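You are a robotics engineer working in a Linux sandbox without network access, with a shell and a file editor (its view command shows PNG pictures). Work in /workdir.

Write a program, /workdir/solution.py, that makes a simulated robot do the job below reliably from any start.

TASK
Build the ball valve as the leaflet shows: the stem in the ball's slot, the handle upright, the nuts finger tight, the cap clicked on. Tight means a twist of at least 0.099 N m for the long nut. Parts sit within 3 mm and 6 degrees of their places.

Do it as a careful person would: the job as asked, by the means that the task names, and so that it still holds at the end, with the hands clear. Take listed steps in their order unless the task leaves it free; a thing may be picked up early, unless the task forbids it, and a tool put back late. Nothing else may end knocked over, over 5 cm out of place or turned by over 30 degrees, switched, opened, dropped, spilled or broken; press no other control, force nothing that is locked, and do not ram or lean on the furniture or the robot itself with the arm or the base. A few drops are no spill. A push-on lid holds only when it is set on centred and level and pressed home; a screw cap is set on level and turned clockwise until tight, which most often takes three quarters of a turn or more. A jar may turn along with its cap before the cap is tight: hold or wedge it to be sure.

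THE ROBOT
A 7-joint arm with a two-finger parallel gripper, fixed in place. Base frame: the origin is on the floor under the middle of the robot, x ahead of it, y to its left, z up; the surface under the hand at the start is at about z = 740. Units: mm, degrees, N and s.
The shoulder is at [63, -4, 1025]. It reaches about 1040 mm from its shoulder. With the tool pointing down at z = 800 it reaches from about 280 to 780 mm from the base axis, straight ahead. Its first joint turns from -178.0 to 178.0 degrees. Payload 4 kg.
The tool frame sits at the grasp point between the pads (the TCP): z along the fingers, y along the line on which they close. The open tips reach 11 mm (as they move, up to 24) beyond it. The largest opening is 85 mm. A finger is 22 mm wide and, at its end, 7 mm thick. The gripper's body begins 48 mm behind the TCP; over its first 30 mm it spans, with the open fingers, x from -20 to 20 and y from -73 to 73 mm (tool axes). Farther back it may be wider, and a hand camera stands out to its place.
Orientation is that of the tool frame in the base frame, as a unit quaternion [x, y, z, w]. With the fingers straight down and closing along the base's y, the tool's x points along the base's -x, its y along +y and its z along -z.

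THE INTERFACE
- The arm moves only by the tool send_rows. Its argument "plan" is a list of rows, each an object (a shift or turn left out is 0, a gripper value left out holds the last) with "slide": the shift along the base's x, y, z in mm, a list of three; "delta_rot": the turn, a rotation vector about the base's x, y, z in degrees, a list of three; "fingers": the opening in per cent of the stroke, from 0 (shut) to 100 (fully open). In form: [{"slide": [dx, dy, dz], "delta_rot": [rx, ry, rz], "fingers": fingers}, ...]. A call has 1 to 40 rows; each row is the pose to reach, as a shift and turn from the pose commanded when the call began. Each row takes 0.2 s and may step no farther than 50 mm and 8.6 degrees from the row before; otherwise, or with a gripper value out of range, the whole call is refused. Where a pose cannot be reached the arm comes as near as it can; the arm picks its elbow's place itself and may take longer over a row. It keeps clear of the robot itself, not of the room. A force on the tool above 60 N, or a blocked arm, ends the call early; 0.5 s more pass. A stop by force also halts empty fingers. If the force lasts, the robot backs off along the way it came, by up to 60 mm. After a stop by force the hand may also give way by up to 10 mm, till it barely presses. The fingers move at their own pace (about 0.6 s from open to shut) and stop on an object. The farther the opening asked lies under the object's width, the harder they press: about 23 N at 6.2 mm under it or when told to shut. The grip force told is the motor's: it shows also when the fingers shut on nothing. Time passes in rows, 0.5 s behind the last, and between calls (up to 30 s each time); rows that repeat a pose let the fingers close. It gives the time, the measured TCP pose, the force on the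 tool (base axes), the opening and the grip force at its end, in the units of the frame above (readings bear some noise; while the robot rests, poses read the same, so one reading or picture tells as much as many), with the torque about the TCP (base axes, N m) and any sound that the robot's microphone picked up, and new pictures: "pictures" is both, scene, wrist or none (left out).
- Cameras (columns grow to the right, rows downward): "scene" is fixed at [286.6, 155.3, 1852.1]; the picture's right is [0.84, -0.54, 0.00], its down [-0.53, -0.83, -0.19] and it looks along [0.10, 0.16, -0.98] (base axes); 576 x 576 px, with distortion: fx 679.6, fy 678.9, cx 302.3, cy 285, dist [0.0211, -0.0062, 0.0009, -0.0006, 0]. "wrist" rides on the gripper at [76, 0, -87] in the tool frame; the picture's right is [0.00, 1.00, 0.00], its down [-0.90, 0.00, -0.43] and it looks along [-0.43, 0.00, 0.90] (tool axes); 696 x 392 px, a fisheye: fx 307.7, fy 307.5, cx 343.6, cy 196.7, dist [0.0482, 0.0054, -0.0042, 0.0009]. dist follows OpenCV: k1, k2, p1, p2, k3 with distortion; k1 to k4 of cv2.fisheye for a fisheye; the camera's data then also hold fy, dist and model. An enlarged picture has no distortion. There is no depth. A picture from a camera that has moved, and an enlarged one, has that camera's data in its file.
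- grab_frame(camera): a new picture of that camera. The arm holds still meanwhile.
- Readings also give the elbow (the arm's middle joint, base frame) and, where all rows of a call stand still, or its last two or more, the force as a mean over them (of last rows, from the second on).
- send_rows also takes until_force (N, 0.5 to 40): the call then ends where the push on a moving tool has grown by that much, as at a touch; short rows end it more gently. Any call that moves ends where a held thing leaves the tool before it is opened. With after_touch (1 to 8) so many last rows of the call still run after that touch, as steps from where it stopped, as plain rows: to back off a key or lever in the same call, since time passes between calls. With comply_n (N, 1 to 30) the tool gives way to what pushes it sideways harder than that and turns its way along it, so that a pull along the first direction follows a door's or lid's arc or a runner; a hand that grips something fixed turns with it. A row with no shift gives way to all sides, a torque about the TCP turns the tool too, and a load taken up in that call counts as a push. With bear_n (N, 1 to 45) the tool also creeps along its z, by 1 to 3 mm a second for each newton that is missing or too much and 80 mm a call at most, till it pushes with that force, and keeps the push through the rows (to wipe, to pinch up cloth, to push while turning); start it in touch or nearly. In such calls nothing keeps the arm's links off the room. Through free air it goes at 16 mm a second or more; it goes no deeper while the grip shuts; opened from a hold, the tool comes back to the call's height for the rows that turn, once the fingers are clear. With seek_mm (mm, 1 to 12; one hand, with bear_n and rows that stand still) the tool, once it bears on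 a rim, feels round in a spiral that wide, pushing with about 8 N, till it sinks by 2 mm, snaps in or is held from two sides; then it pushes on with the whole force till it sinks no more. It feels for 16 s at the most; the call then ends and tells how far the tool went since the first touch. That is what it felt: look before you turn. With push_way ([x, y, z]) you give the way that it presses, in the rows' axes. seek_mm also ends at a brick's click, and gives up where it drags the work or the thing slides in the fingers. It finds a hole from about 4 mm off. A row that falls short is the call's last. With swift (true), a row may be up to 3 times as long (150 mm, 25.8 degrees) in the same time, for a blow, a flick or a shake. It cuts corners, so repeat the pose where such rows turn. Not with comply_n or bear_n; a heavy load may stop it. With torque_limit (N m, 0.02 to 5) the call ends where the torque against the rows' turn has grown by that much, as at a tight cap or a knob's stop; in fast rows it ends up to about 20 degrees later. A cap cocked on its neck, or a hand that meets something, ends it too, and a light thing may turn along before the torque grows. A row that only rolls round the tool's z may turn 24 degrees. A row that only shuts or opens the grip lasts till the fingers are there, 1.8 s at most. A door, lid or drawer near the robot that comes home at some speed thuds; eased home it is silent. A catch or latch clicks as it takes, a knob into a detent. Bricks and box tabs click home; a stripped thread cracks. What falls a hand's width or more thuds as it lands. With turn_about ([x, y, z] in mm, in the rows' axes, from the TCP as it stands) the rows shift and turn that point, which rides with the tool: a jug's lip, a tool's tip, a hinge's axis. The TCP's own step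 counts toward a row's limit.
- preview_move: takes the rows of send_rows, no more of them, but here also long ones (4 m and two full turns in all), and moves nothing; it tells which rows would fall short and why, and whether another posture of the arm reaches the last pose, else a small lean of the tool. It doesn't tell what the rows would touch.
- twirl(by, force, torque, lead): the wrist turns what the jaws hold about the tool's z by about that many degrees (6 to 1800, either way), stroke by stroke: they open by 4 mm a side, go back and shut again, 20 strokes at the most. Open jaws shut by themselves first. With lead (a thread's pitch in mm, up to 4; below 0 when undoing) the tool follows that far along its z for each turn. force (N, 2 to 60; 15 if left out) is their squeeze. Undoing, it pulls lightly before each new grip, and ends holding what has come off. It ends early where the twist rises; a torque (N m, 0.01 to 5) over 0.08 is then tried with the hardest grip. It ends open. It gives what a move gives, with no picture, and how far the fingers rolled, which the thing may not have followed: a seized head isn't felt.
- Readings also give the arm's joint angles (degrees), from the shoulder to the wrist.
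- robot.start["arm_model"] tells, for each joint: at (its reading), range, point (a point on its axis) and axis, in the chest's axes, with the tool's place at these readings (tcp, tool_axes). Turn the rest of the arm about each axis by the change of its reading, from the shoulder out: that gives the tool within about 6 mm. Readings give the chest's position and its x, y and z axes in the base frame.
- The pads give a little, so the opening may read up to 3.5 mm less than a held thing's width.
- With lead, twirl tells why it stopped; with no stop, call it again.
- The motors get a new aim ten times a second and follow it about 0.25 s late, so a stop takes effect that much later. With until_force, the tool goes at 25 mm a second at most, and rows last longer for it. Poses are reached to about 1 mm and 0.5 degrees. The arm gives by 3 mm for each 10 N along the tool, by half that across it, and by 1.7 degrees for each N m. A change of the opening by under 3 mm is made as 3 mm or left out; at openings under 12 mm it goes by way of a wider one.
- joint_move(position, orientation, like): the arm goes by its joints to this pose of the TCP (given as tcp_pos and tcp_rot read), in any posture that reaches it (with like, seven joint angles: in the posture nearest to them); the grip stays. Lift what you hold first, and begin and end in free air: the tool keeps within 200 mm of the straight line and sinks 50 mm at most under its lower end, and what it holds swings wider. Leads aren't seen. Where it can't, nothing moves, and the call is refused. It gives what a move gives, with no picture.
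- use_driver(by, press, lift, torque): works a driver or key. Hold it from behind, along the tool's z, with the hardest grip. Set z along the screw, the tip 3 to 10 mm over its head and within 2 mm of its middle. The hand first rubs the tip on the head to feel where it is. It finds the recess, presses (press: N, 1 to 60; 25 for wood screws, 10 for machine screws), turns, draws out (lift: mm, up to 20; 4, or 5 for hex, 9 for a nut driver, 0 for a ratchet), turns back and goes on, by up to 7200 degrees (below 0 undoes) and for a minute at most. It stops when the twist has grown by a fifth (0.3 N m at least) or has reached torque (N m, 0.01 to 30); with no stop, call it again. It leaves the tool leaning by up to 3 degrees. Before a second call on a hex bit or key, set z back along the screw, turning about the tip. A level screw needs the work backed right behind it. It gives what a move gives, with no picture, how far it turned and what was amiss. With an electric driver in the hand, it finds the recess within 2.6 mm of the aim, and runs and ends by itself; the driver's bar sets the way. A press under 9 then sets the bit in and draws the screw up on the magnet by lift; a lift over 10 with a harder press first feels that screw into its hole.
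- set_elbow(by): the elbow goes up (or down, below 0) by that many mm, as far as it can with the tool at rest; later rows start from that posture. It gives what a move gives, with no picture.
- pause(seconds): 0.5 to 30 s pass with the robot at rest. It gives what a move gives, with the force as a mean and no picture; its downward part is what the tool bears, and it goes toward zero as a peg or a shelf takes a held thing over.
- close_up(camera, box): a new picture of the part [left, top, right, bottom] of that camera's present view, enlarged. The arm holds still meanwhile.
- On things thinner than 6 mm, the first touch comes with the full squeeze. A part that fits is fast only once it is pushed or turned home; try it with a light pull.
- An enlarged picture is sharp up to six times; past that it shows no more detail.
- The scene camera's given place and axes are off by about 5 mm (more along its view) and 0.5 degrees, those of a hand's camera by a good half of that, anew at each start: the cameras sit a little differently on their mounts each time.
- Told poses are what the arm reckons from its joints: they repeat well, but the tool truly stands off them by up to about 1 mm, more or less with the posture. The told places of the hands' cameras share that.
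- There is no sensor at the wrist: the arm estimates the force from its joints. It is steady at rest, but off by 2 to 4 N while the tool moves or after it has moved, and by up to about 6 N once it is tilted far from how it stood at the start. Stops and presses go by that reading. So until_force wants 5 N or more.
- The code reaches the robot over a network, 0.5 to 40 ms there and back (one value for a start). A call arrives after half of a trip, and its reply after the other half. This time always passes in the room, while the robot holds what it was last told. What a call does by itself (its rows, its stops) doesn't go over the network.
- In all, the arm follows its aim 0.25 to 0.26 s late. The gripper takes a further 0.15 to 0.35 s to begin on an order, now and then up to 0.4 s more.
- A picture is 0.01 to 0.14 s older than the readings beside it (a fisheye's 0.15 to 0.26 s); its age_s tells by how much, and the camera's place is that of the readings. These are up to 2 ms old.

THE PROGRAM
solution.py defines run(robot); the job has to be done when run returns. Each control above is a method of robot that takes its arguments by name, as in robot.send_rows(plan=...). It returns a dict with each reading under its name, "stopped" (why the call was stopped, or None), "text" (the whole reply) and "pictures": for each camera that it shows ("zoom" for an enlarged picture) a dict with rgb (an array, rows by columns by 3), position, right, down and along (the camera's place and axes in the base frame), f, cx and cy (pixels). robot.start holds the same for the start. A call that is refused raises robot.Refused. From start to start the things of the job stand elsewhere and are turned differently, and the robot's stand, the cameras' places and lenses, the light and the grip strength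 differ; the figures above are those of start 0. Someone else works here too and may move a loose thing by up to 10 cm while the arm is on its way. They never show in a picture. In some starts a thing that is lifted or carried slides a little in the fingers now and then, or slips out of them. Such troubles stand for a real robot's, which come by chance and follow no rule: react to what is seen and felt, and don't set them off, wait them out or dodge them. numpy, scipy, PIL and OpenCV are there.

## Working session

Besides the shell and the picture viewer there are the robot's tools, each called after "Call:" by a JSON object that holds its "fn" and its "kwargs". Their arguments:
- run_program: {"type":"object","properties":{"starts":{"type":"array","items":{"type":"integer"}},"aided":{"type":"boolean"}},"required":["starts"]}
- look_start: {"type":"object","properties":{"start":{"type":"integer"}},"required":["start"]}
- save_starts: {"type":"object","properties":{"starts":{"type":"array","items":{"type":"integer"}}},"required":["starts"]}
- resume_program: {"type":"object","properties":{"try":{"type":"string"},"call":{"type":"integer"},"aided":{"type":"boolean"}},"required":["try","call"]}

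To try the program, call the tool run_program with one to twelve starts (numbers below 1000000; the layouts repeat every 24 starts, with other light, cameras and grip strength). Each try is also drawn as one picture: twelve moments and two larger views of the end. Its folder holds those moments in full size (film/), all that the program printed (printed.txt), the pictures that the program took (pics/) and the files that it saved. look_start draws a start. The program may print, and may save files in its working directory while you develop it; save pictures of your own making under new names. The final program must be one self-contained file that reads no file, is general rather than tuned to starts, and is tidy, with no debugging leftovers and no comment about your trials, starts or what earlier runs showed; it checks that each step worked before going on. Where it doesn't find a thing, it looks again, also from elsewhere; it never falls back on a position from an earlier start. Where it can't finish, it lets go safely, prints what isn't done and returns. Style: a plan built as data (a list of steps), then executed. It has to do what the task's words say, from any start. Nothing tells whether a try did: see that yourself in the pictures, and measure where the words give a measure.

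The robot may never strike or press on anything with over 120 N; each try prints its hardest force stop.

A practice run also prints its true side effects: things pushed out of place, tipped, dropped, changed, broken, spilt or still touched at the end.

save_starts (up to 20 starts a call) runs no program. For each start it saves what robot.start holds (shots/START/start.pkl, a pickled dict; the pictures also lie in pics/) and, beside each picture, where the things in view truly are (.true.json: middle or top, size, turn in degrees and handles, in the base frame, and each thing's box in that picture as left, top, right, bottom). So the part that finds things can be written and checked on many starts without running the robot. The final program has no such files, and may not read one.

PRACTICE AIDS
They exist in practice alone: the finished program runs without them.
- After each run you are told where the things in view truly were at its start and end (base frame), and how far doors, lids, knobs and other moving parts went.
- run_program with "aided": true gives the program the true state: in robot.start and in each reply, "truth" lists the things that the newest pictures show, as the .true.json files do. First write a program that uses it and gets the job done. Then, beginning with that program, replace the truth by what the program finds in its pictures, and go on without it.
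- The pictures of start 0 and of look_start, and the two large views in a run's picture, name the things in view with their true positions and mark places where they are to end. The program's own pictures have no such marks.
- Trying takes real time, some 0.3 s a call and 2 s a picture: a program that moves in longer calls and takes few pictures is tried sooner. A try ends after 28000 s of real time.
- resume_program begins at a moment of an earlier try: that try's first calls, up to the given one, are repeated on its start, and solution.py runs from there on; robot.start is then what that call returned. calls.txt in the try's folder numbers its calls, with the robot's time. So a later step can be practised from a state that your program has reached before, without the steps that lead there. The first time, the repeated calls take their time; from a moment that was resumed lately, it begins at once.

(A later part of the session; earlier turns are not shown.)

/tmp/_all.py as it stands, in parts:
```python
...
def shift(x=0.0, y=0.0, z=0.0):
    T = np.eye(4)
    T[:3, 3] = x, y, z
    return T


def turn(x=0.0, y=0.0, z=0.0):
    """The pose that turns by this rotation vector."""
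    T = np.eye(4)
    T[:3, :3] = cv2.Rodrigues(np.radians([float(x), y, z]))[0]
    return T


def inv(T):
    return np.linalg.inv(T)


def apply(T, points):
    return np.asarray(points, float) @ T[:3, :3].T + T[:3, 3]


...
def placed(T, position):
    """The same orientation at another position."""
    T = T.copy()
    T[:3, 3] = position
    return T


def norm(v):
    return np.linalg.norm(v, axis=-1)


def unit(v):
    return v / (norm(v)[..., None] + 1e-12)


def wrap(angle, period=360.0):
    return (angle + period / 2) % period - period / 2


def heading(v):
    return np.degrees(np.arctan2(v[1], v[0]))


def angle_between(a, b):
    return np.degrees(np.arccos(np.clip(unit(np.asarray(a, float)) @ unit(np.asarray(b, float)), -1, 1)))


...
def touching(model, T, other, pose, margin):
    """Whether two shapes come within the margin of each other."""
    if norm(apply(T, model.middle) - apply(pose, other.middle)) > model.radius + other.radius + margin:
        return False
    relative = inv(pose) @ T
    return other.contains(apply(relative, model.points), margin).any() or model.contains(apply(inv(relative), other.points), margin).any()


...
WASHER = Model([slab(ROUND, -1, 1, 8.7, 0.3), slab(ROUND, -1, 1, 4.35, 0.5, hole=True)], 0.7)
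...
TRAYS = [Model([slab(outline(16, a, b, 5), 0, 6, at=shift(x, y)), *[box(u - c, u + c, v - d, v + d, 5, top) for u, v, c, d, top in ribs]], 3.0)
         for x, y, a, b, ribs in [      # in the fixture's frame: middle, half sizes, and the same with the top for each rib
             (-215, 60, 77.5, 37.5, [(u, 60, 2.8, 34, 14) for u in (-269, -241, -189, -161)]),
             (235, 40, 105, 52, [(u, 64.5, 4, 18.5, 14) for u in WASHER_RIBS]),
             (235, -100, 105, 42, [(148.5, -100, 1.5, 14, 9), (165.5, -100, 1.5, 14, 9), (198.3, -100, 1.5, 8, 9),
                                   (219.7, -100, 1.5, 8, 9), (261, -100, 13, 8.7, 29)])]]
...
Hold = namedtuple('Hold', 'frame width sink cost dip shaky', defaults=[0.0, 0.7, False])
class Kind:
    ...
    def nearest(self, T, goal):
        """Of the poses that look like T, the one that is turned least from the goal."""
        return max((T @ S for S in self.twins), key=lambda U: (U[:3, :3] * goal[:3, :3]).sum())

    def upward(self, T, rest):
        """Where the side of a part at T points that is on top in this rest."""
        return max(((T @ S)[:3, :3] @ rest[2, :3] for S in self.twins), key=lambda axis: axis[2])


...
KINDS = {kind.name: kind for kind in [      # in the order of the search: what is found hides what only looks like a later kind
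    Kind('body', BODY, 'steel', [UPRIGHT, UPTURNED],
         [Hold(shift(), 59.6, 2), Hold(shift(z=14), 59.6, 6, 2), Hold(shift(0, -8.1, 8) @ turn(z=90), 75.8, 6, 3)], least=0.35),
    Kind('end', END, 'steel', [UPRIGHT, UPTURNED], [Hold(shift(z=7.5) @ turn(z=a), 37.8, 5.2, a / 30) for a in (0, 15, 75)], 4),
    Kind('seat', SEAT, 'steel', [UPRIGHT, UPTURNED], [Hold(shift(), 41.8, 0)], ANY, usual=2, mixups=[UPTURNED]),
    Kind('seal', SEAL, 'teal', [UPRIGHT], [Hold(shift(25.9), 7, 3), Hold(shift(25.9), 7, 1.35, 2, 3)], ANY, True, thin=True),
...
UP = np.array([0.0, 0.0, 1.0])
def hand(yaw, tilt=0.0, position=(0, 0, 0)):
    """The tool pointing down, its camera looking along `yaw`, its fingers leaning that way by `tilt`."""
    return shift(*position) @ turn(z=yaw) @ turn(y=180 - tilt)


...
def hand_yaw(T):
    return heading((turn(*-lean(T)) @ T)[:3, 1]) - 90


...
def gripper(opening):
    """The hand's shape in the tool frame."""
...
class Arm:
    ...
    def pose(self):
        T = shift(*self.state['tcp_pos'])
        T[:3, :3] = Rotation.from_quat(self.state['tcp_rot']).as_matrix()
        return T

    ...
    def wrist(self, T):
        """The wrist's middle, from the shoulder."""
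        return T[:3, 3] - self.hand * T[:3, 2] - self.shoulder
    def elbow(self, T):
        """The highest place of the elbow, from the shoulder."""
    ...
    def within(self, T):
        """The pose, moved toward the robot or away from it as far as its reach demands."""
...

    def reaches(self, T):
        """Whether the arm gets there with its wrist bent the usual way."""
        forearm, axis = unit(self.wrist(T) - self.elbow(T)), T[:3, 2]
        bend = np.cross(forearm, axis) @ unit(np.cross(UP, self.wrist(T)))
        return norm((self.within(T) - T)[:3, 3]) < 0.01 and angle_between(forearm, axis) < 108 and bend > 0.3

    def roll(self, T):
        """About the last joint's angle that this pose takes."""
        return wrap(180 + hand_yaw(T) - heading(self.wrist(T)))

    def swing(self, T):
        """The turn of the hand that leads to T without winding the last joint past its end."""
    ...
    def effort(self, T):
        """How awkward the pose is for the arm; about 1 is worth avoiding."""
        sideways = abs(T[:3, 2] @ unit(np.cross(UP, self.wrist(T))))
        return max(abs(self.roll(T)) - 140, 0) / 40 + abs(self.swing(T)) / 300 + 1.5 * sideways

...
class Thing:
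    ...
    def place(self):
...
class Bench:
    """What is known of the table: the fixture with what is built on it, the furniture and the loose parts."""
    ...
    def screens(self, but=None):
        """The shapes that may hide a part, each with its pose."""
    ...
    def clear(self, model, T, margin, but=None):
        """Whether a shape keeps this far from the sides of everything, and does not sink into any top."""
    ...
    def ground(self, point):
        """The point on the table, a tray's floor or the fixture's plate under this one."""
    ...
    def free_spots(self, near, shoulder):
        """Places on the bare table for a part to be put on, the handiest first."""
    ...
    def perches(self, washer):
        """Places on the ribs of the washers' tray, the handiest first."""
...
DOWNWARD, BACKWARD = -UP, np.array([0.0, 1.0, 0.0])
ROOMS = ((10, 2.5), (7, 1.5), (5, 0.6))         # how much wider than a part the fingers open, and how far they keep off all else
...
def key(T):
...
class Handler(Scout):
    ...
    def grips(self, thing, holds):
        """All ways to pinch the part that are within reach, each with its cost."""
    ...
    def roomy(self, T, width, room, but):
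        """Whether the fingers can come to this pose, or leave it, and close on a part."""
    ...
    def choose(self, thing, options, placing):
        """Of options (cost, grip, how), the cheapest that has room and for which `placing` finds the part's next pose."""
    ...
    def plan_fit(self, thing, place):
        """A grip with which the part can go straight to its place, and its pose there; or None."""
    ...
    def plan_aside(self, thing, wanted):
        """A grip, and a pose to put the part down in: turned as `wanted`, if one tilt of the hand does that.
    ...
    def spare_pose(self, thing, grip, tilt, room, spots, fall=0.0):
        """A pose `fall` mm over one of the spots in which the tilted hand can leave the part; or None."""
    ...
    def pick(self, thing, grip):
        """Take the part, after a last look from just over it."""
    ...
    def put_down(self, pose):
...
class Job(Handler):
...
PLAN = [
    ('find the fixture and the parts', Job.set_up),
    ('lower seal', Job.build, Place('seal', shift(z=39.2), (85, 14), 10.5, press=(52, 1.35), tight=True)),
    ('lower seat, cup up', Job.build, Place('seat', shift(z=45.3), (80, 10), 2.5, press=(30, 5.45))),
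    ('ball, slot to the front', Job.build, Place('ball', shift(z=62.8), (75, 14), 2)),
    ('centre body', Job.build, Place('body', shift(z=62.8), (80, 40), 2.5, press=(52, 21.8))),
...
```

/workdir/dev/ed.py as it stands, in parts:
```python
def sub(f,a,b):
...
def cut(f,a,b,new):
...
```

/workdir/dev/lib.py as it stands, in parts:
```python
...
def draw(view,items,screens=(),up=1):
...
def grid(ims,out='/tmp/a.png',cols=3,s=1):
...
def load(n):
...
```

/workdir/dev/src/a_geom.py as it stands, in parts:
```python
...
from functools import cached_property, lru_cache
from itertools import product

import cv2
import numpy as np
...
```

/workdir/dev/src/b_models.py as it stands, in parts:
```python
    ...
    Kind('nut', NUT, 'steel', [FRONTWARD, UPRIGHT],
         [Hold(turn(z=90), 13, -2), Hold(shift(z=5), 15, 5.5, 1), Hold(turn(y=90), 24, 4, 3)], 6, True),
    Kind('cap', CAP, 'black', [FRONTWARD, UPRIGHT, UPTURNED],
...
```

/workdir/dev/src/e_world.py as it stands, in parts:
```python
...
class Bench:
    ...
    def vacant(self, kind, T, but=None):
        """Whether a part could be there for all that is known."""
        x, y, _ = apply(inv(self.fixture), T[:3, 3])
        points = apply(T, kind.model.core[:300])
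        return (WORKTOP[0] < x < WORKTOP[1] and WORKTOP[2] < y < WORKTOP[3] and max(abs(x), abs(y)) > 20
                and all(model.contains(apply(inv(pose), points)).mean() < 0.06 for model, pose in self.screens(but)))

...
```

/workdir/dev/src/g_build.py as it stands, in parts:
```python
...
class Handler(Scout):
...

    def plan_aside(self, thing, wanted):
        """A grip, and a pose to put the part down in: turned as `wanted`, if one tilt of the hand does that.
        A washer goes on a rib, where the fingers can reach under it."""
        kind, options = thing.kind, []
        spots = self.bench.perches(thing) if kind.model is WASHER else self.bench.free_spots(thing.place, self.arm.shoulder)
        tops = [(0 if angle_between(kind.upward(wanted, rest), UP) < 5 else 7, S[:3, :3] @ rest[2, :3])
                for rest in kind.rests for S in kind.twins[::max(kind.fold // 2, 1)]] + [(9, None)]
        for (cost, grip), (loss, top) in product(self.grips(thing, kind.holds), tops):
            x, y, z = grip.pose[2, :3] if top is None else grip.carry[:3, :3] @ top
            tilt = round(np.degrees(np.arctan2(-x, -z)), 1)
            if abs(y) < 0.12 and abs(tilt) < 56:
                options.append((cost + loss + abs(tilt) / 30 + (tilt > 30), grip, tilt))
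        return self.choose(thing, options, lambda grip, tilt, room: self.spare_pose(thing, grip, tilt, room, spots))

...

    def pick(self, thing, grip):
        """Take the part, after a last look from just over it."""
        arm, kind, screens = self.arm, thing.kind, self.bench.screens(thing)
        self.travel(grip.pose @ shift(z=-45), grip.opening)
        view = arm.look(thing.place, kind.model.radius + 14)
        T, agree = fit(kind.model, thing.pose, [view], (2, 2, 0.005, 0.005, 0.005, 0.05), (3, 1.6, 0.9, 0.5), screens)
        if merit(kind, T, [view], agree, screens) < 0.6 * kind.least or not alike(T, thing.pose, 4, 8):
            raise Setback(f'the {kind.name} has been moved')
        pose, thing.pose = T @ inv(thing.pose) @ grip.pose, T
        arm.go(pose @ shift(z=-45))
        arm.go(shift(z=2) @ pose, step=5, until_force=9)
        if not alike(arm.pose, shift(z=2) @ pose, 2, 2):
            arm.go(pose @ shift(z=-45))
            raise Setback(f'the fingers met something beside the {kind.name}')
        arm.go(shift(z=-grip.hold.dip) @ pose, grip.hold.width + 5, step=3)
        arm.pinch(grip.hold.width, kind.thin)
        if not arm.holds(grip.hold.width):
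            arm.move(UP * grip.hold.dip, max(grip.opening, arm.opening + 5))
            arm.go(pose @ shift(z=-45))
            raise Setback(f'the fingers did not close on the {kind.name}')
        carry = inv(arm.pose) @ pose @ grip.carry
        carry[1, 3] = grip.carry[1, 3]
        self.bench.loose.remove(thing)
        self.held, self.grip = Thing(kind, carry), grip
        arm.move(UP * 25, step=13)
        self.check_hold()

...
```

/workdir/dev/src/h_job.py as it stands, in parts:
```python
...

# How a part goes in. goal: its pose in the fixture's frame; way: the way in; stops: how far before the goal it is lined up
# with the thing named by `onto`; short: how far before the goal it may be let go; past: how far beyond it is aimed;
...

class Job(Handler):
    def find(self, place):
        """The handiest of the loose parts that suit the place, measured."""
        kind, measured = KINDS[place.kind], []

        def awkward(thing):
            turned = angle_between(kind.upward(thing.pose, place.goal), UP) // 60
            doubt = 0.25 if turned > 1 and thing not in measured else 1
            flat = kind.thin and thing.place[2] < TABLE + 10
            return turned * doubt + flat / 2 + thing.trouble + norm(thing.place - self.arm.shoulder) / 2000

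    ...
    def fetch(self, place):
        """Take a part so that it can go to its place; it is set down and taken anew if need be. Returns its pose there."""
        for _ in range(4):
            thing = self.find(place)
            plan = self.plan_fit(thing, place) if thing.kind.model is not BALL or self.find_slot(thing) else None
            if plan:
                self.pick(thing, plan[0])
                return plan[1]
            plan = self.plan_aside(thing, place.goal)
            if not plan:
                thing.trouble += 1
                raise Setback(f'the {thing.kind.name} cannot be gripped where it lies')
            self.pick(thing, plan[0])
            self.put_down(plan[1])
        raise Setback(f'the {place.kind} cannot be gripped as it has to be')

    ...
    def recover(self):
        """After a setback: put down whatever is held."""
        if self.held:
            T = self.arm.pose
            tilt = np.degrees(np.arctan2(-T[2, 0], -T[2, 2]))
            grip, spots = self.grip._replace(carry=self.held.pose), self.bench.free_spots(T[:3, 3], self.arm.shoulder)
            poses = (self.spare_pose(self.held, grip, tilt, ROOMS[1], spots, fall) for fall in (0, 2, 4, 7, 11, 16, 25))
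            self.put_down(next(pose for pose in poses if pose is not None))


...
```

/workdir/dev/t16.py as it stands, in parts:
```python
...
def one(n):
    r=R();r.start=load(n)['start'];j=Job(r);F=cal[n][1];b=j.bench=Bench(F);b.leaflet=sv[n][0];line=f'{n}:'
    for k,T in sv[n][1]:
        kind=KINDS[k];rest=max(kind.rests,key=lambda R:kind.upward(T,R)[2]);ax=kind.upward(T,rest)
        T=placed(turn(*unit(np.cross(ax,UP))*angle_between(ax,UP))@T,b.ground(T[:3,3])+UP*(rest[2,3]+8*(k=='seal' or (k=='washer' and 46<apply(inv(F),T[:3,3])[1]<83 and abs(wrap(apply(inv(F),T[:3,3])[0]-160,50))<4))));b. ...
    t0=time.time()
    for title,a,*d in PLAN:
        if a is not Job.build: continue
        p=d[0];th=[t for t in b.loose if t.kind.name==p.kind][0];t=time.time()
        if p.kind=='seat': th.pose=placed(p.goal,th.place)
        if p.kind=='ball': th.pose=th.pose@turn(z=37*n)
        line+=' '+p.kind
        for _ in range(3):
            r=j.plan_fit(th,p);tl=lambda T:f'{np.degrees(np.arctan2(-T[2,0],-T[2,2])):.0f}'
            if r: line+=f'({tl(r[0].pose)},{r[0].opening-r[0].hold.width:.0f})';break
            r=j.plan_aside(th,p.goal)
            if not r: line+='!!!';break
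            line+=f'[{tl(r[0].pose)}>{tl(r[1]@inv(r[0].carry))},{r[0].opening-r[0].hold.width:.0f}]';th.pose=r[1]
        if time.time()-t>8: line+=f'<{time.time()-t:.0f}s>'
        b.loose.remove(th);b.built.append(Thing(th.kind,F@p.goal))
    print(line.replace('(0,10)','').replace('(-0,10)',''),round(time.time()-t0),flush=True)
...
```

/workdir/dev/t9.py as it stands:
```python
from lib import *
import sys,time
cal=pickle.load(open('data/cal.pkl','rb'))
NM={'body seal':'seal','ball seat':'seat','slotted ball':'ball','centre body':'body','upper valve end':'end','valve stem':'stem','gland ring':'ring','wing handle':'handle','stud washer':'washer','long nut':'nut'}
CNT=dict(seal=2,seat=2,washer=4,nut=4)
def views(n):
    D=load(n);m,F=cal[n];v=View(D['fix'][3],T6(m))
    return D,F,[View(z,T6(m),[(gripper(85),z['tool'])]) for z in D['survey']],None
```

```bash
cd /workdir/dev; cat > t20.py <<'E'
from lib import *
import sys,time
sv=pickle.load(open('data/sv.pkl','rb'));cal=pickle.load(open('data/cal.pkl','rb'))
class R: pass
def setup(n):
    r=R();r.start=load(n)['start'];j=Job(r);F=cal[n][1];b=j.bench=Bench(F);b.leaflet=sv[n][0]
    for k,T in sv[n][1]:
        kind=KINDS[k];rest=max(kind.rests,key=lambda R:kind.upward(T,R)[2]);ax=kind.upward(T,rest)
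        T=placed(turn(*unit(np.cross(ax,UP))*angle_between(ax,UP))@T,b.ground(T[:3,3])+UP*(rest[2,3]+8*(k=='seal' or (k=='washer' and 46<apply(inv(F),T[:3,3])[1]<83 and abs(wrap(apply(inv(F),T[:3,3])[0]-160,50))<4))));b.loose.append(Thing(kind,T))
    return j,b,F
if __name__=='__main__':
  for n in map(int,sys.argv[1:]):
    j,b,F=setup(n);print('layout',n,'fixture',F[:3,3],heading(F[:3,0]),'shoulder',j.arm.shoulder,j.arm.upper,j.arm.fore,j.arm.hand)
    for t in b.loose:
        if t.kind.name in('nut','cap','ring'):
            T=inv(F)@t.pose;print(t.kind.name,T[:3,3],'axis',round(heading(T[:3,2])),'r',round(norm((t.place-j.arm.shoulder)[:2])),'axis vs radial',round(wrap(heading(t.pose[:3,2])-heading(t.place-j.arm.shoulder))))
    print([apply(inv(F),s)[:2].round() for s in b.free_spots(F[:3,3],j.arm.shoulder)])
E
python3 t20.py 6 8 13 18 22
```

```text
layout 6 fixture [514.59 -50.91 740.3 ] -90.10432091804739 shoulder [  60.3    -0.02 1024.7 ] 420.7381750869716 314.47491913181256 309.5002746364323
ring [217.15   3.71  17.  ] axis 131 r 530 axis vs radial 71
nut [ 35.45 121.67   6.5 ] axis 21 r 582 axis vs radial -60
nut [-61.42   0.02  16.1 ] axis 17 r 455 axis vs radial -74
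nut [58.81  3.43 16.1 ] axis 171 r 471 axis vs radial 95
nut [-167.63   29.7    12.5 ] axis 52 r 498 axis vs radial -52
cap [-431.38   24.18    8.  ] axis 162 r 612 axis vs radial 33
[array([-75., 125.]), array([-375.,  -50.]), array([-425.,  -75.]), array([ 400., -200.]), array([ 425., -175.]), array([-100.,  125.])]
layout 8 fixture [328.84 471.15 739.71] -44.99166980527084 shoulder [  59.8     0.11 1024.9 ] 420.746504001878 314.4174516323348 309.5000161550891
ring [208.02 -99.52  17.  ] axis 92 r 429 axis vs radial 11
nut [  19.77 -115.85    6.5 ] axis 32 r 426 axis vs radial -75
nut [ 247.29 -156.66    6.5 ] axis 24 r 381 axis vs radial -51
nut [  80.25 -186.65    6.5 ] axis 56 r 342 axis vs radial -44
nut [387.75  52.     6.5 ] axis 62 r 625 axis vs radial -5
cap [296.46 -85.39  14.  ] axis -165 r 464 axis vs radial 124
[array([-150.,  -50.]), array([ -50., -150.]), array([-200., -100.]), array([-250., -150.]), array([-250., -175.]), array([-275., -175.])]
layout 13 fixture [515.15  49.32 740.08] -90.089317873745 shoulder [  60.1    -0.12 1024.8 ] 420.768898203325 314.46054671305524 309.5001453957888
ring [208.52 -99.95  17.  ] axis 89 r 389 axis vs radial 23
nut [421.91  65.74   6.5 ] axis 58 r 640 axis vs radial 3
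nut [-156.85  -31.22    6.5 ] axis 140 r 472 axis vs radial 24
nut [ 82.83 -72.16   6.5 ] axis 47 r 384 axis vs radial -38
nut [442.54 -95.48   6.5 ] axis 58 r 532 axis vs radial 15
cap [ 306.6  -107.98   14.  ] axis -100 r 431 axis vs radial -153
[array([ -0., 125.]), array([-25., 125.]), array([-275., -175.]), array([-325., -150.]), array([-325., -200.]), array([-375., -175.])]
layout 18 fixture [ 541.54 -398.68  740.13] -135.0067800691346 shoulder [  60.     0.  1024.8] 420.7170307938581 314.50004769475 309.5002100160836
ring [206.42 -99.72  17.  ] axis 93 r 543 axis vs radial 19
nut [110.42  74.6    6.5 ] axis 96 r 699 axis vs radial 10
nut [389.07  50.18   6.5 ] axis 64 r 749 axis vs radial 0
nut [ 412.69 -143.69    6.5 ] axis 95 r 595 axis vs radial 41
nut [ 14.87 103.14   6.5 ] axis 99 r 727 axis vs radial 5
cap [306.8  -81.83  14.  ] axis -176 r 595 axis vs radial 119
[array([-100., -175.]), array([-125., -175.]), array([-175., -200.]), array([-225., -175.]), array([-250., -175.]), array([-275., -175.])]
layout 22 fixture [505.02 435.37 740.3 ] -44.946638245796414 shoulder [  60.      0.01 1024.7 ] 420.7795860378904 314.3968732831101 309.50109854413637
ring [ 208.46 -100.11   17.  ] axis 92 r 565 axis vs radial 24
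nut [277.96 -20.72   6.5 ] axis -4 r 666 axis vs radial -69
nut [-99.23  44.02   6.5 ] axis 76 r 673 axis vs radial -22
nut [  89.22 -119.37    6.5 ] axis 51 r 512 axis vs radial -28
nut [220.22 -35.93   6.5 ] axis 73 r 629 axis vs radial 4
cap [299.47 -87.46  14.  ] axis -88 r 617 axis vs radial -149
[array([   0., -150.]), array([   0., -125.]), array([ -25., -175.]), array([ -75., -175.]), array([ -25., -200.]), array([-125., -175.])]
```

```bash
cd /workdir/dev; cat ed.py; cat > /tmp/e.py <<'E'
from ed import *
cut('g_build','    def plan_aside(self','    def pick(self','''    def plan_aside(self, thing, place, last=False):
        """A grip, and a pose to put the part down in from which it can go on to its place; or None. The `last` such move
        has to turn it the right side up. A washer goes on a rib, where the fingers can reach under it."""
        kind, here, options, prospects = thing.kind, thing.pose, [], {}
        spots = self.bench.perches(thing) if kind.model is WASHER else self.bench.free_spots(thing.place, self.arm.shoulder)
        tops = [(0 if angle_between(kind.upward(place.goal, rest), UP) < 5 else 7, S[:3, :3] @ rest[2, :3])
                for rest in kind.rests for S in kind.twins[::max(kind.fold // 2, 1)]] + [(9, None)]
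        for (cost, grip), (loss, top) in product(self.grips(thing, kind.holds), tops):
            x, y, z = grip.pose[2, :3] if top is None else grip.carry[:3, :3] @ top
            tilt = round(np.degrees(np.arctan2(-x, -z)), 1)
            if abs(y) < 0.12 and abs(tilt) < 56 and not (last and loss):
                options.append((cost + loss + abs(tilt) / 30 + (tilt > 30), grip, tilt))

        def leads_on(Q):
            there = key(kind.nearest(Q, here))
            if there not in prospects and len(prospects) < 40:
                thing.pose = Q
                prospects[there] = self.plan_fit(thing, place) or (place.askew(Q) > 45 and self.plan_aside(thing, place, True))
                thing.pose = here
            return prospects.get(there, True)

        return self.choose(thing, options, lambda grip, tilt, room: next(
            (Q for Q in self.spare_poses(thing, grip, tilt, room, spots) if last or leads_on(Q)), None))

    def spare_poses(self, thing, grip, tilt, room, spots, fall=0.0):
        """Poses `fall` mm over the spots in which the tilted hand can leave the part."""
        model = thing.kind.model
        for spot in spots:
            poses = [hand(yaw, tilt) @ grip.carry for yaw in range(0, 360, 30)]
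            poses = [placed(Q, spot - UP * (apply(Q, model.points)[:, 2].min() - Q[2, 3] - fall)) for Q in poses]
            for Q in sorted(poses, key=lambda Q: self.arm.effort(Q @ inv(grip.carry)))[:7]:
                if self.roomy(Q @ inv(grip.carry), grip.hold.width, room, thing) and self.bench.clear(model, Q, 5, thing):
                    yield Q

''')
sub('h_job','plan = self.plan_aside(thing, place.goal)','plan = self.plan_aside(thing, place)')
sub('h_job','''            poses = (self.spare_pose(self.held, grip, tilt, ROOMS[1], spots, fall) for fall in (0, 2, 4, 7, 11, 16, 25))
            self.put_down(next(pose for pose in poses if pose is not None))''','''            poses = (Q for fall in (0, 2, 4, 7, 11, 16, 25) for Q in self.spare_poses(self.held, grip, tilt, ROOMS[1], spots, fall))
            self.put_down(next(poses))''')
cut('h_job','# How a part goes in.','class Job','''
class Place(NamedTuple):
    """Where a part goes, and how."""
    kind: str
    goal: np.ndarray                # its pose in the fixture's frame
    stops: tuple                    # how far before the goal it is lined up with the thing named by `onto`
    short: float                    # how far before the goal it may be let go
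    way: np.ndarray = DOWNWARD      # the way in
    onto: str = 'fixture'
    past: float = 2.5               # how far beyond the goal it is aimed
    lean: float = 12                # how far the hand may lean
    sink: float = None              # the fingertips' depth, if not the usual
    force: float = 0                # the push while it is held
    press: tuple = None             # the opening with which the fingers push on it afterwards, and how far its face is from its middle
    tight: bool = False             # it always needs that push
    rim: float = 0                  # the width of the rim on which it has to be centred

    def askew(self, T):
        """How far a part at T is from being the right side up."""
        return angle_between(KINDS[self.kind].upward(T, self.goal), UP)


''')
sub('h_job','turned = angle_between(kind.upward(thing.pose, place.goal), UP) // 60','turned = place.askew(thing.pose) // 60')
sub('a_geom','from itertools import product\n','from itertools import product\nfrom typing import NamedTuple\n')
E
PYTHONPATH=. python3 /tmp/e.py; sed -i 's/j.plan_aside(th,p.goal)/j.plan_aside(th,p)/' t16.py; time python3 t16.py 6 8 13 18 22 15 2>&1 | tail -30
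```

```text
def sub(f,a,b):
    s=open('/workdir/dev/src/'+f).read();assert s.count(a)==1,(f,a,s.count(a));open('/workdir/dev/src/'+f,'w').write(s.replace(a,b))
def cut(f,a,b,new):
    s=open('/workdir/dev/src/'+f).read();i=s.index(a);j=s.index(b,i+1) if b else len(s);open('/workdir/dev/src/'+f,'w').write(s[:i]+new+s[j:])
    result = (True, func(*args, **kwds))
                    ~~~~^^^^^^^^^^^^^^^
    return list(map(*args))
  File "/workdir/dev/t16.py", line 22, in one
    r=j.plan_aside(th,p)
  File "/tmp/_all.py", line 1164, in plan_aside
    tops = [(0 if angle_between(kind.upward(wanted, rest), UP) < 5 else 7, S[:3, :3] @ rest[2, :3])
                                ~~~~~~~~~~~^^^^^^^^^^^^^^
  File "/tmp/_all.py", line 291, in upward
    return max(((T @ S)[:3, :3] @ rest[2, :3] for S in self.twins), key=lambda axis: axis[2])
  File "/tmp/_all.py", line 291, in <genexpr>
    return max(((T @ S)[:3, :3] @ rest[2, :3] for S in self.twins), key=lambda axis: axis[2])
                 ~~^~~
ValueError: setting an array element with a sequence. The requested array has an inhomogeneous shape after 1 dimensions. The detected shape was (13,) + inhomogeneous part.
"""

The above exception was the direct cause of the following exception:

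Traceback (most recent call last):
  File "/workdir/dev/t16.py", line 28, in <module>
    if __name__=='__main__': Pool(2).map(one,list(map(int,sys.argv[1:])) or range(24),1)
                             ~~~~~~~~~~~^^^^^^^^^^^^^^^^^^^^^^^^^^^^^^^^^^^^^^^^^^^^^^^^
ValueError: setting an array element with a sequence. The requested array has an inhomogeneous shape after 1 dimensions. The detected shape was (13,) + inhomogeneous part.Traceback (most recent call last):
  File "/tmp/e.py", line 2, in <module>
    cut('g_build','    def plan_aside(self','    def pick(self','''    def plan_aside(self, thing, place, last=False):
    ~~~^^^^^^^^^^^^^^^^^^^^^^^^^^^^^^^^^^^^^^^^^^^^^^^^^^^^^^^^^^^^^^^^^^^^^^^^^^^^^^^^^^^^^^^^^^^^^^^^^^^^^^^^^^^^^^^
            """A grip, and a pose to put the part down in from which it can go on to its place; or None. The `last` such move
            ^^^^^^^^^^^^^^^^^^^^^^^^^^^^^^^^^^^^^^^^^^^^^^^^^^^^^^^^^^^^^^^^^^^^^^^^^^^^^^^^^^^^^^^^^^^^^^^^^^^^^^^^^^^^^^^^^
    ...<31 lines>...
    
    
    ''')
    ^^^^
  File "/workdir/dev/ed.py", line 4, in cut
    s=open('/workdir/dev/src/'+f).read();i=s.index(a);j=s.index(b,i+1) if b else len(s);open('/workdir/dev/src/'+f,'w').write(s[:i]+new+s[j:])
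      ~~~~^^^^^^^^^^^^^^^^^^^^^^^
FileNotFoundError: [Errno 2] No such file or directory: '/workdir/dev/src/g_build'

real	0m20.454s
user	0m37.284s
sys	0m0.142s
```

```bash
cd /workdir/dev; cat > ed.py <<'E'
def P(f): return '/workdir/dev/src/'+f+('' if f.endswith('.py') else '.py') if not f.startswith('/') else f
def sub(f,a,b):
    s=open(P(f)).read();assert s.count(a)==1,(f,a,s.count(a));open(P(f),'w').write(s.replace(a,b))
def cut(f,a,b,new):
    s=open(P(f)).read();i=s.index(a);j=s.index(b,i+1) if b else len(s);open(P(f),'w').write(s[:i]+new+s[j:])
E
PYTHONPATH=. python3 /tmp/e.py; time python3 t16.py 6 8 13 18 22 15 2>&1 | tail -30
```

```text
8: seal(10,10) seat ball body stem seat seal(10,10) end[-20>-20,10] washer[0>0,10]<11s> washer[0>0,10]<13s> washer washer nut[40>-50,10] nut!!! nut[40>-50,10] nut[0>0,10][40>-50,10] ring[20>20,10](10,10) handle cap(10,10) 35
6: seal(10,10) seat ball body stem seat(-10,10) seal(10,10) end washer[0>0,10]<12s> washer washer(0,7) washer[0>0,10]<12s> nut[0>0,10][40>-50,10] nut!!! nut!!! nut!!! ring(10,10) handle cap[0>0,10][0>0,10][0>0,10]<95s> 129
18: seal(10,10) seat ball body stem seat seal(10,10) end(-10,10) washer[0>0,10]<12s> washer[0>0,10]<11s> washer[0>0,10]<13s> washer nut[0>0,10][40>-50,10] nut[-10>-10,10][40>-50,10] nut[0>0,10][40>-50,10] nut!!! ring(20,10) handle cap(10,10) 45
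13: seal(10,10) seat ball body stem seat(-10,10) seal(-10,10) end washer[0>0,10]<16s> washer[0>0,10]<13s> washer[0>0,10]<16s> washer(0,7) nut[0>0,10][40>-50,10] nut[0>0,10][40>-50,10] nut!!! nut[0>0,10][40>-50,10] ring[30>30,10](10,10) handle cap[0>0,10][0>0,10][0>0,10]<99s> 156
22: seal(-10,10) seat(10,7) ball body[-10>-10,10] stem seat seal(10,10) end washer[0>0,10]<14s> washer[0>0,10]<12s> washer(-10,10) washer[0>0,10]<12s> nut[-20>-20,10][40>-50,10] nut[0>0,10][40>-50,10] nut[0>0,10][40>-50,10] nut[-10>-10,10][40>-50,10] ring[20>20,7](10,10) handle cap(10,5) 50
15: seal(10,10) seat ball[-30>-30,10] body stem(-10,10) seat seal(10,10) end washer[0>0,10]<13s> washer[0>0,10]<11s> washer[0>0,10]<13s> washer(10,10) nut[0>0,10][40>-50,10] nut[0>0,10][40>-50,10] nut[-20>-20,10][40>-50,10] nut[20>20,10][40>-50,10] ring[30>30,10](10,10) handle cap[0>0,10](10,10) 53
real	4m4.313s
user	7m36.713s
sys	0m0.226s
```

```bash
cd /workdir/dev; cat > /tmp/e.py <<'E'
from ed import *
cut('d_arm','    def reaches(self','    def roll(self','''    def bend(self, T):
        """The wrist's bend in degrees; below 0 where it is bent the unusual way."""
        forearm, axis = unit(self.wrist(T) - self.elbow(T)), T[:3, 2]
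        usual = np.cross(forearm, axis) @ unit(np.cross(UP, self.wrist(T)))
        return angle_between(forearm, axis) if forearm @ axis < 0 < usual else np.degrees(np.arcsin(usual))

    def reaches(self, T):
        return norm((self.within(T) - T)[:3, 3]) < 0.01 and 12 < self.bend(T) < 108

''')
sub('d_arm','+ abs(self.swing(T)) / 300 + 1.5 * sideways','+ abs(self.swing(T)) / 300 + 1.5 * sideways + max(28 - self.bend(T), 0) / 4')
E
PYTHONPATH=. python3 /tmp/e.py; cat > t21.py <<'E'
from t20 import *
for n,idx in((8,1),(13,2),(18,3),(6,3)):
    j,b,F=setup(n);th=[t for t in b.loose if t.kind.name=='nut'][idx]
    b.loose=[t for t in b.loose if t.kind.name in('nut','ring','cap','handle')]
    b.built=[Thing(KINDS[d[0].kind],F@d[0].goal) for _,a,*d in PLAN[1:13]]
    print(n,'leaflet',(inv(F)@b.leaflet)[:3,3],'nut',(inv(F)@th.pose)[:3,3],[t['centre'] for t in load(n)['truth'] if 'nut' in t['name']],th.place)
    seen=set()
    for c,g in j.grips(th,th.kind.holds):
        if key(g.pose) in seen: continue
        seen.add(key(g.pose));T=g.pose
        hits=[]
        for gap,m in ROOMS[::2]:
            G=gripper(round(g.hold.width+gap));U=shift(z=m+.5)@T
            hits.append([i for i,(o,p) in enumerate(b.screens(th)+[(t,F) for t in TRAYS]) if touching(G,U,o,p,m)]+['floor']*int(apply(inv(F)@T,G.points)[:,2].min()<-.4))
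        print('  w',g.hold.width,'tilt',round(np.degrees(np.arctan2(-T[2,0],-T[2,2]))),'yaw',round(wrap(hand_yaw(T)-heading(F[:3,1]))),hits,j.roomy(T,g.hold.width,ROOMS[2],th)) if abs(np.degrees(np.arctan2(-T[2,0],-T[2,2])))<25 else 0
E
python3 t21.py | head -90; python3 - <<'E'
from lib import *
D=load(6);print(D.keys())
E
```

```text
8 leaflet [ 26.2  168.22   0.  ] nut [ 247.29 -156.66    6.5 ] [[260.0, 374.0, 746.0], [253.0, 281.0, 746.0]] [392.97 185.52 746.39]
  w 15 tilt 0 yaw 114 [[22], [22]] False
  w 15 tilt 10 yaw 114 [[14, 22], [14, 22]] False
  w 15 tilt -10 yaw 114 [[22], [22]] False
  w 15 tilt 20 yaw 114 [[14, 22], [14, 22]] False
  w 15 tilt 0 yaw -66 [[22], [22]] False
  w 15 tilt 10 yaw -66 [[22], [22]] False
  w 15 tilt -10 yaw -66 [[14, 22], [14, 22]] False
  w 15 tilt -20 yaw -66 [[14, 22], [14, 22]] False
  w 15 tilt 0 yaw -66 [[22], [22]] False
  w 15 tilt 10 yaw -66 [[22], [22]] False
  w 15 tilt -10 yaw -66 [[22], [22]] False
  w 15 tilt -20 yaw -66 [[14, 22], [14, 22]] False
  w 15 tilt 0 yaw 114 [[22], [22]] False
  w 15 tilt 10 yaw 114 [[22], [22]] False
  w 15 tilt -10 yaw 114 [[22], [22]] False
  w 15 tilt 20 yaw 114 [[14, 22], [14, 22]] False
  w 24 tilt 0 yaw -156 [[22], [22]] False
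  w 24 tilt 10 yaw -156 [[22], [22]] False
  w 24 tilt 20 yaw -156 [[14, 22], [22]] False
  w 24 tilt 0 yaw 24 [[22], [22]] False
  w 24 tilt -10 yaw 24 [[22], [22]] False
  w 24 tilt -20 yaw 24 [[14, 22], [22]] False
13 leaflet [ -2.32 190.94   0.  ] nut [ 82.83 -72.16   6.5 ] [[484.0, 207.0, 746.0], [419.0, -394.0, 746.0]] [442.87 -33.39 746.78]
  w 15 tilt 0 yaw 137 [[0, 5, 9, 13], [0, 5, 9, 13]] False
  w 15 tilt 10 yaw 137 [[0, 9], [0]] False
  w 15 tilt 20 yaw 137 [[0], [0]] False
  w 15 tilt 0 yaw -43 [[0, 5, 9, 13], [0, 5, 9, 13]] False
  w 15 tilt -10 yaw -43 [[0, 9], [0]] False
  w 15 tilt -20 yaw -43 [[0], [0]] False
  w 15 tilt 0 yaw -43 [[0, 5, 9, 13], [0, 5, 9, 13]] False
  w 15 tilt -10 yaw -43 [[0, 5, 9, 13], [0, 5, 9, 13]] False
  w 15 tilt -20 yaw -43 [[0], [0]] False
  w 15 tilt 0 yaw 137 [[0, 5, 9, 13], [0, 5, 9, 13]] False
  w 15 tilt 10 yaw 137 [[0, 5, 9, 13], [0, 5, 9, 13]] False
  w 15 tilt 20 yaw 137 [[0], [0]] False
  w 24 tilt 0 yaw -133 [[9], [9]] False
  w 24 tilt 10 yaw -133 [[9], [9]] False
  w 24 tilt -10 yaw -133 [[], []] True
  w 24 tilt 20 yaw -133 [[0, 4, 5, 7, 8, 9, 10], [0, 4, 5, 7, 8, 9]] False
  w 24 tilt 0 yaw 47 [[], []] True
  w 24 tilt 10 yaw 47 [[], []] True
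  w 24 tilt -10 yaw 47 [[0, 9, 13], [0, 9, 13]] False
  w 24 tilt -20 yaw 47 [[0, 5, 7, 8, 9, 13], [0, 5, 7, 8, 9, 13]] False
18 leaflet [ 11.3  185.46   0.  ] nut [ 14.87 103.14   6.5 ] [[300.0, -710.0, 746.0], [147.0, -590.0, 746.0]] [ 603.94 -482.13  746.7 ]
  w 15 tilt -10 yaw -171 [[0, 9, 11], [0, 9, 11]] False
  w 15 tilt -20 yaw -171 [[0, 5, 7, 8, 9, 11], [0, 5, 7, 8, 9, 11]] False
  w 15 tilt 10 yaw 9 [[0, 9], [0, 9]] False
  w 15 tilt 20 yaw 9 [[0, 4, 5, 7, 8, 9, 13], [0, 5, 7, 8, 9, 13]] False
  w 15 tilt 10 yaw 9 [[9], [9]] False
  w 15 tilt 20 yaw 9 [[0, 5, 7, 8, 9, 13], [0, 5, 7, 8, 9, 13]] False
  w 15 tilt -10 yaw -171 [[0, 9, 11], [0, 9, 11]] False
  w 15 tilt -20 yaw -171 [[0, 4, 5, 7, 8, 9, 11], [0, 5, 7, 8, 9, 11]] False
6 leaflet [-57.5  182.43   0.  ] nut [-167.63   29.7    12.5 ] [[636.0, -86.0, 746.0], [473.0, -185.0, 746.0]] [544.61 116.67 752.74]
  w 15 tilt 0 yaw 142 [[20], [20]] False
  w 15 tilt 10 yaw 142 [[20], [20]] False
  w 15 tilt -10 yaw 142 [[20], [20]] False
  w 15 tilt 20 yaw 142 [[20], [20]] False
  w 15 tilt -20 yaw 142 [[20], [20]] False
  w 15 tilt 0 yaw -38 [[20], [20]] False
  w 15 tilt 10 yaw -38 [[20], [20]] False
  w 15 tilt -10 yaw -38 [[20], [20]] False
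  w 15 tilt 20 yaw -38 [[20], [20]] False
  w 15 tilt -20 yaw -38 [[20], [20]] False
  w 15 tilt 0 yaw -38 [[20], [20]] False
  w 15 tilt 10 yaw -38 [[20], [20]] False
  w 15 tilt -10 yaw -38 [[20], [20]] False
  w 15 tilt 20 yaw -38 [[20], [20]] False
  w 15 tilt -20 yaw -38 [[20], [20]] False
  w 15 tilt 0 yaw 142 [[20], [20]] False
  w 15 tilt 10 yaw 142 [[20], [20]] False
  w 15 tilt -10 yaw 142 [[20], [20]] False
  w 15 tilt 20 yaw 142 [[20], [20]] False
  w 15 tilt -20 yaw 142 [[20], [20]] False
  w 24 tilt 0 yaw -128 [[20], [20]] False
  w 24 tilt 10 yaw -128 [[20], [20]] False
  w 24 tilt -10 yaw -128 [[20], [20]] False
  w 24 tilt 20 yaw -128 [[20], [20]] False
  w 24 tilt -20 yaw -128 [[20], [20]] False
  w 24 tilt 0 yaw 52 [[20], [20]] False
  w 24 tilt 10 yaw 52 [[20], [20]] False
  w 24 tilt -10 yaw 52 [[20], [20]] False
  w 24 tilt 20 yaw 52 [[20], [20]] False
  w 24 tilt -20 yaw 52 [[20], [20]] False
dict_keys(['start', 'S', 'truth', 'fix', 'survey', 'wide', 'scene'])
```

```bash
cd /workdir/dev; cat t11.py | head -40; python3 - <<'E'
from t20 import *
D=load(6);j,b,F=setup(6);print(type(D['survey']),len(D['survey']),type(D['survey'][0]))
E
```

```text
from t9 import *
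from multiprocessing import Pool
cv2.setNumThreads(1)
def one(n):
    D,F,vs,cast=views(n);t=time.time();B=Bench(F);B.leaflet=find_leaflet(vs,F);line=f'{n} '
    for name,k in KINDS.items():
        c=CNT.get(name,1);r=B.spot(k,[(v,np.r_[v.eye[:2],743],175) for v in vs],k.usual,c);line+=f' {name}'
        for i,(s,T) in enumerate(r[:c+1]):
            tr=[norm(T[:2,3]-x['centre'][:2]) for x in D['truth'] if NM[x['name']]==name]
            line+=(' ' if i<c else '|')+f'{s*100:.0f}'+('' if name in('nut','cap') or (tr and min(tr)<7)==(i<c) or (i>=c and not tr) else '?')
            if name in('cap','ball'): line+=str(apply(inv(F),T[:3,3])[:2].round().astype(int)).replace(' ',',')
            if name=='seat': line+='ud'[int(T[2,2]<0)]
            if i<c: B.loose.append(Thing(k,T))
    print(line,round(time.time()-t),flush=True);return n,(B.leaflet,[(t.kind.name,t.pose) for t in B.loose])
if __name__=='__main__':
    ns=list(map(int,sys.argv[1:])) or range(24)
    old=pickle.load(open('data/sv.pkl','rb')) if os.path.exists('data/sv.pkl') else {}
    old.update(dict(Pool(2).map(one,ns,1)));pickle.dump(old,open('data/sv.pkl','wb'))
<class 'list'> 6 <class 'dict'>
```

```bash
cd /workdir/dev; sed -n 1,14p t9.py; python3 - <<'E'
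from t9 import *
import t20
ims=[]
for n in (6,):
    D,F,vs,cast=views(n);j,b,F=t20.setup(n)
    for v in vs: ims.append(draw(v,[t.shape for t in b.loose if t.kind.name=='nut']))
grid(ims,cols=3,s=0.9)
E
```

```text
from lib import *
import sys,time
cal=pickle.load(open('data/cal.pkl','rb'))
NM={'body seal':'seal','ball seat':'seat','slotted ball':'ball','centre body':'body','upper valve end':'end','valve stem':'stem','gland ring':'ring','wing handle':'handle','stud washer':'washer','long nut':'nut'}
CNT=dict(seal=2,seat=2,washer=4,nut=4)
def views(n):
    D=load(n);m,F=cal[n];v=View(D['fix'][3],T6(m))
    return D,F,[View(z,T6(m),[(gripper(85),z['tool'])]) for z in D['survey']],None
```

View /tmp/a.png

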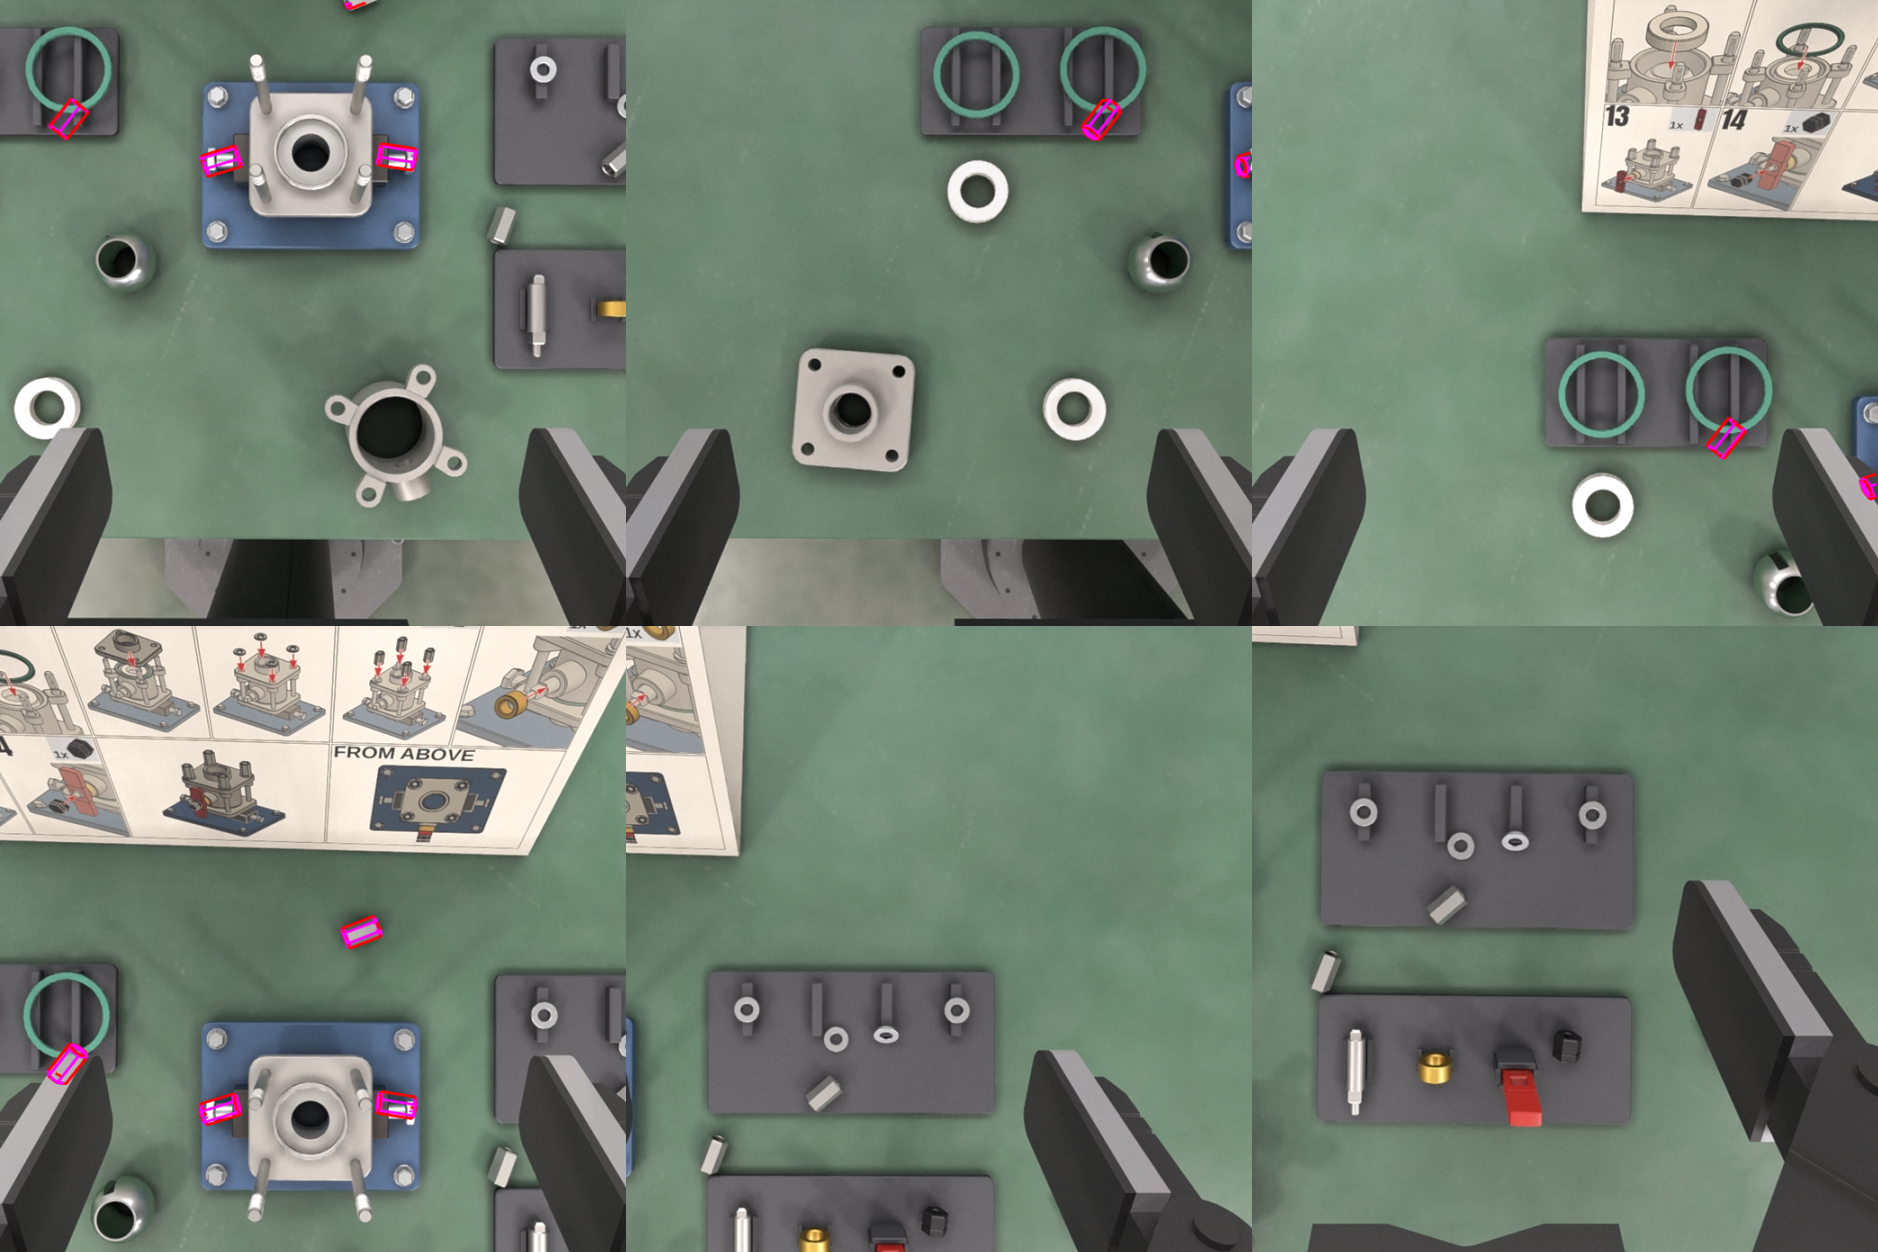

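```bash
cd /workdir/dev; ls -la data/sv.pkl src/c_view.py; time python3 t11.py 6 15
```

```text
-rw-r--r-- 1 agent agent 83623 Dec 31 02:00 data/sv.pkl
-rw-r--r-- 1 agent agent 14755 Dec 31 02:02 src/c_view.py
15  body 66|11 end 71|7 seat 86d 82u|18u seal 94 90|6 ball 49[-306,,205]|10[-105,,-92] stem 51?|48? handle 72|2 ring 81|2 washer 90 90 89 85|30 nut 79 72 60 33|33 cap 54[,296,-102]|25[-274,,,58] 46
6  body 60|10 end 67|8 seat 79u 77d|21u seal 96 82|2 ball 38[-128,,-69]|9[141,-46] stem 39|30 handle 28?|1 ring 2?|1 washer 86 85 84 43|31 nut 70 67 32 30|22 cap 23[-431,,,24]|18[-149,,,59] 46
real	0m46.758s
user	1m30.288s
sys	0m1.685s
```

```bash
cd /workdir/dev; cat > /tmp/e.py <<'E'
from ed import *
sub('e_world','max(abs(x), abs(y)) > 20','(abs(x) > 78 or abs(y) > 20)')
sub('b_models','Hold(turn(y=90), 24, 4, 3)], 6, True)','Hold(turn(y=90), 24, 4, 3), Hold(turn(y=90), 24, -2.2, 4)], 6, True)')
E
PYTHONPATH=. python3 /tmp/e.py; cd ..; for s in 0 3 13; do grep -n -A14 "== 5" runs/024_start$s/log.txt | grep -E "line_up|guarded|inspect|SETB" | cut -c1-210 | head -7; done; ls runs/024_start3/ | grep line_up | head -20
```

```text
73-[186 301s]   guarded end off [-0.5  0.1  0. ] F [-1.06 -0.21 -0.9 ]
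75-[191 307s]  line_up firm 0.68 [ 0.3  0.5  0.   0.  -0.   0. ] slid 0.64 [-0.6  0.5 -2.4  0.1 -8.  -0.1] onto 0.0 [ 0.  0.  0. -0.] op 11.7 s031
76-[193 312s]   guarded end off [-0.3  0.4 -0.2] F [ 2.9 -0.5  0.3] part [ -0.2 -44.8  62.6]
77-[199 320s]  inspect True [0.69, 0.23, 0.28] coat [0.43 0.98] [-0.3  0.5 -0.   0.   1.2 -0.2] true-est [ 0.64 -0.63 -0.56] tilt 90 yaw -0 s032
82-[210 332s]   guarded end off [ 0.3 -0.5 -0.1] F [-0.    0.14  0.7 ]
80-[211 338s]   guarded end off [-0.3 -0.4 -0.3] F [-0.28 -0.42  0.7 ]
82-[216 344s]  line_up firm 0.69 [ 0.6 -1.   0.  -0.   0.  -0. ] slid 0.6 [ -2.9  -1.1  -3.3   0.1 -26.7  -0.4] onto 0.0 [0. 0. 0. 0.] op 11.9 s032
83-[218 347s]   guarded STOP off [ -0.5 -22.1  -0.2] F [-1.56 -0.99 -0.9 ] part [ -0.5 -67.3  62.6]
84-[221 349s]  line_up firm 0.64 [ 0.7 -0.2  0.   0.  -0.  -0. ] slid 0.6 [ -2.6  -0.2  -2.2   0.2 -19.   -0.1] onto 0.0 [0. 0. 0. 0.] op 11.6 s033
85-[223 355s]   guarded end off [-0.2 -1.7  0.6] F [-1.63 -4.31  3.5 ] part [ -0.2 -46.9  63.4]
86-[226 358s]  line_up firm 0.62 [-0.1 -0.1  0.   0.  -0.  -0. ] slid 0.61 [ -3.3  -0.2  -2.7   0.2 -21.2  -0.1] onto 0.0 [0. 0. 0. 0.] op 11.6 s034
87-[228 363s]   guarded STOP off [-0.7 -7.  -0. ] F [-2.69  0.71  0.1 ] part [  0.2 -52.2  62.8]
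75-[191 310s]   guarded end off [ 0.2  0.5 -0.8] F [1.9 0.1 1. ]
77-[196 316s]  line_up firm 0.66 [-0.2 -0.1 -0.  -0.   0.   0. ] slid 0.62 [ -2.   -0.3  -6.   -0.  -28.5   0.1] onto 0.0 [ 0.  0.  0. -0.] op 12.0 s031
78-[198 321s]   guarded end off [-0.1 -0.1 -0.1] F [ 0.6  -0.49 -3.5 ] part [ -0.1 -45.3  62.6]
79-[204 331s]  inspect True [0.67, 0.66, 0.26] coat [0.45 0.97] [ 0.3 -1.  -0.   0.   0.7  0.3] true-est [-0.85 -1.12 -1.45] tilt 91 yaw 0 s032
k003_line_up.pkl
k004_line_up.pkl
k010_line_up.pkl
k011_line_up.pkl
k019_line_up.pkl
k020_line_up.pkl
k026_line_up.pkl
k027_line_up.pkl
k032_line_up.pkl
k033_line_up.pkl
k034_line_up.pkl
k035_line_up.pkl
k036_line_up.pkl
k037_line_up.pkl
k038_line_up.pkl
k039_line_up.pkl
k040_line_up.pkl
k041_line_up.pkl
```

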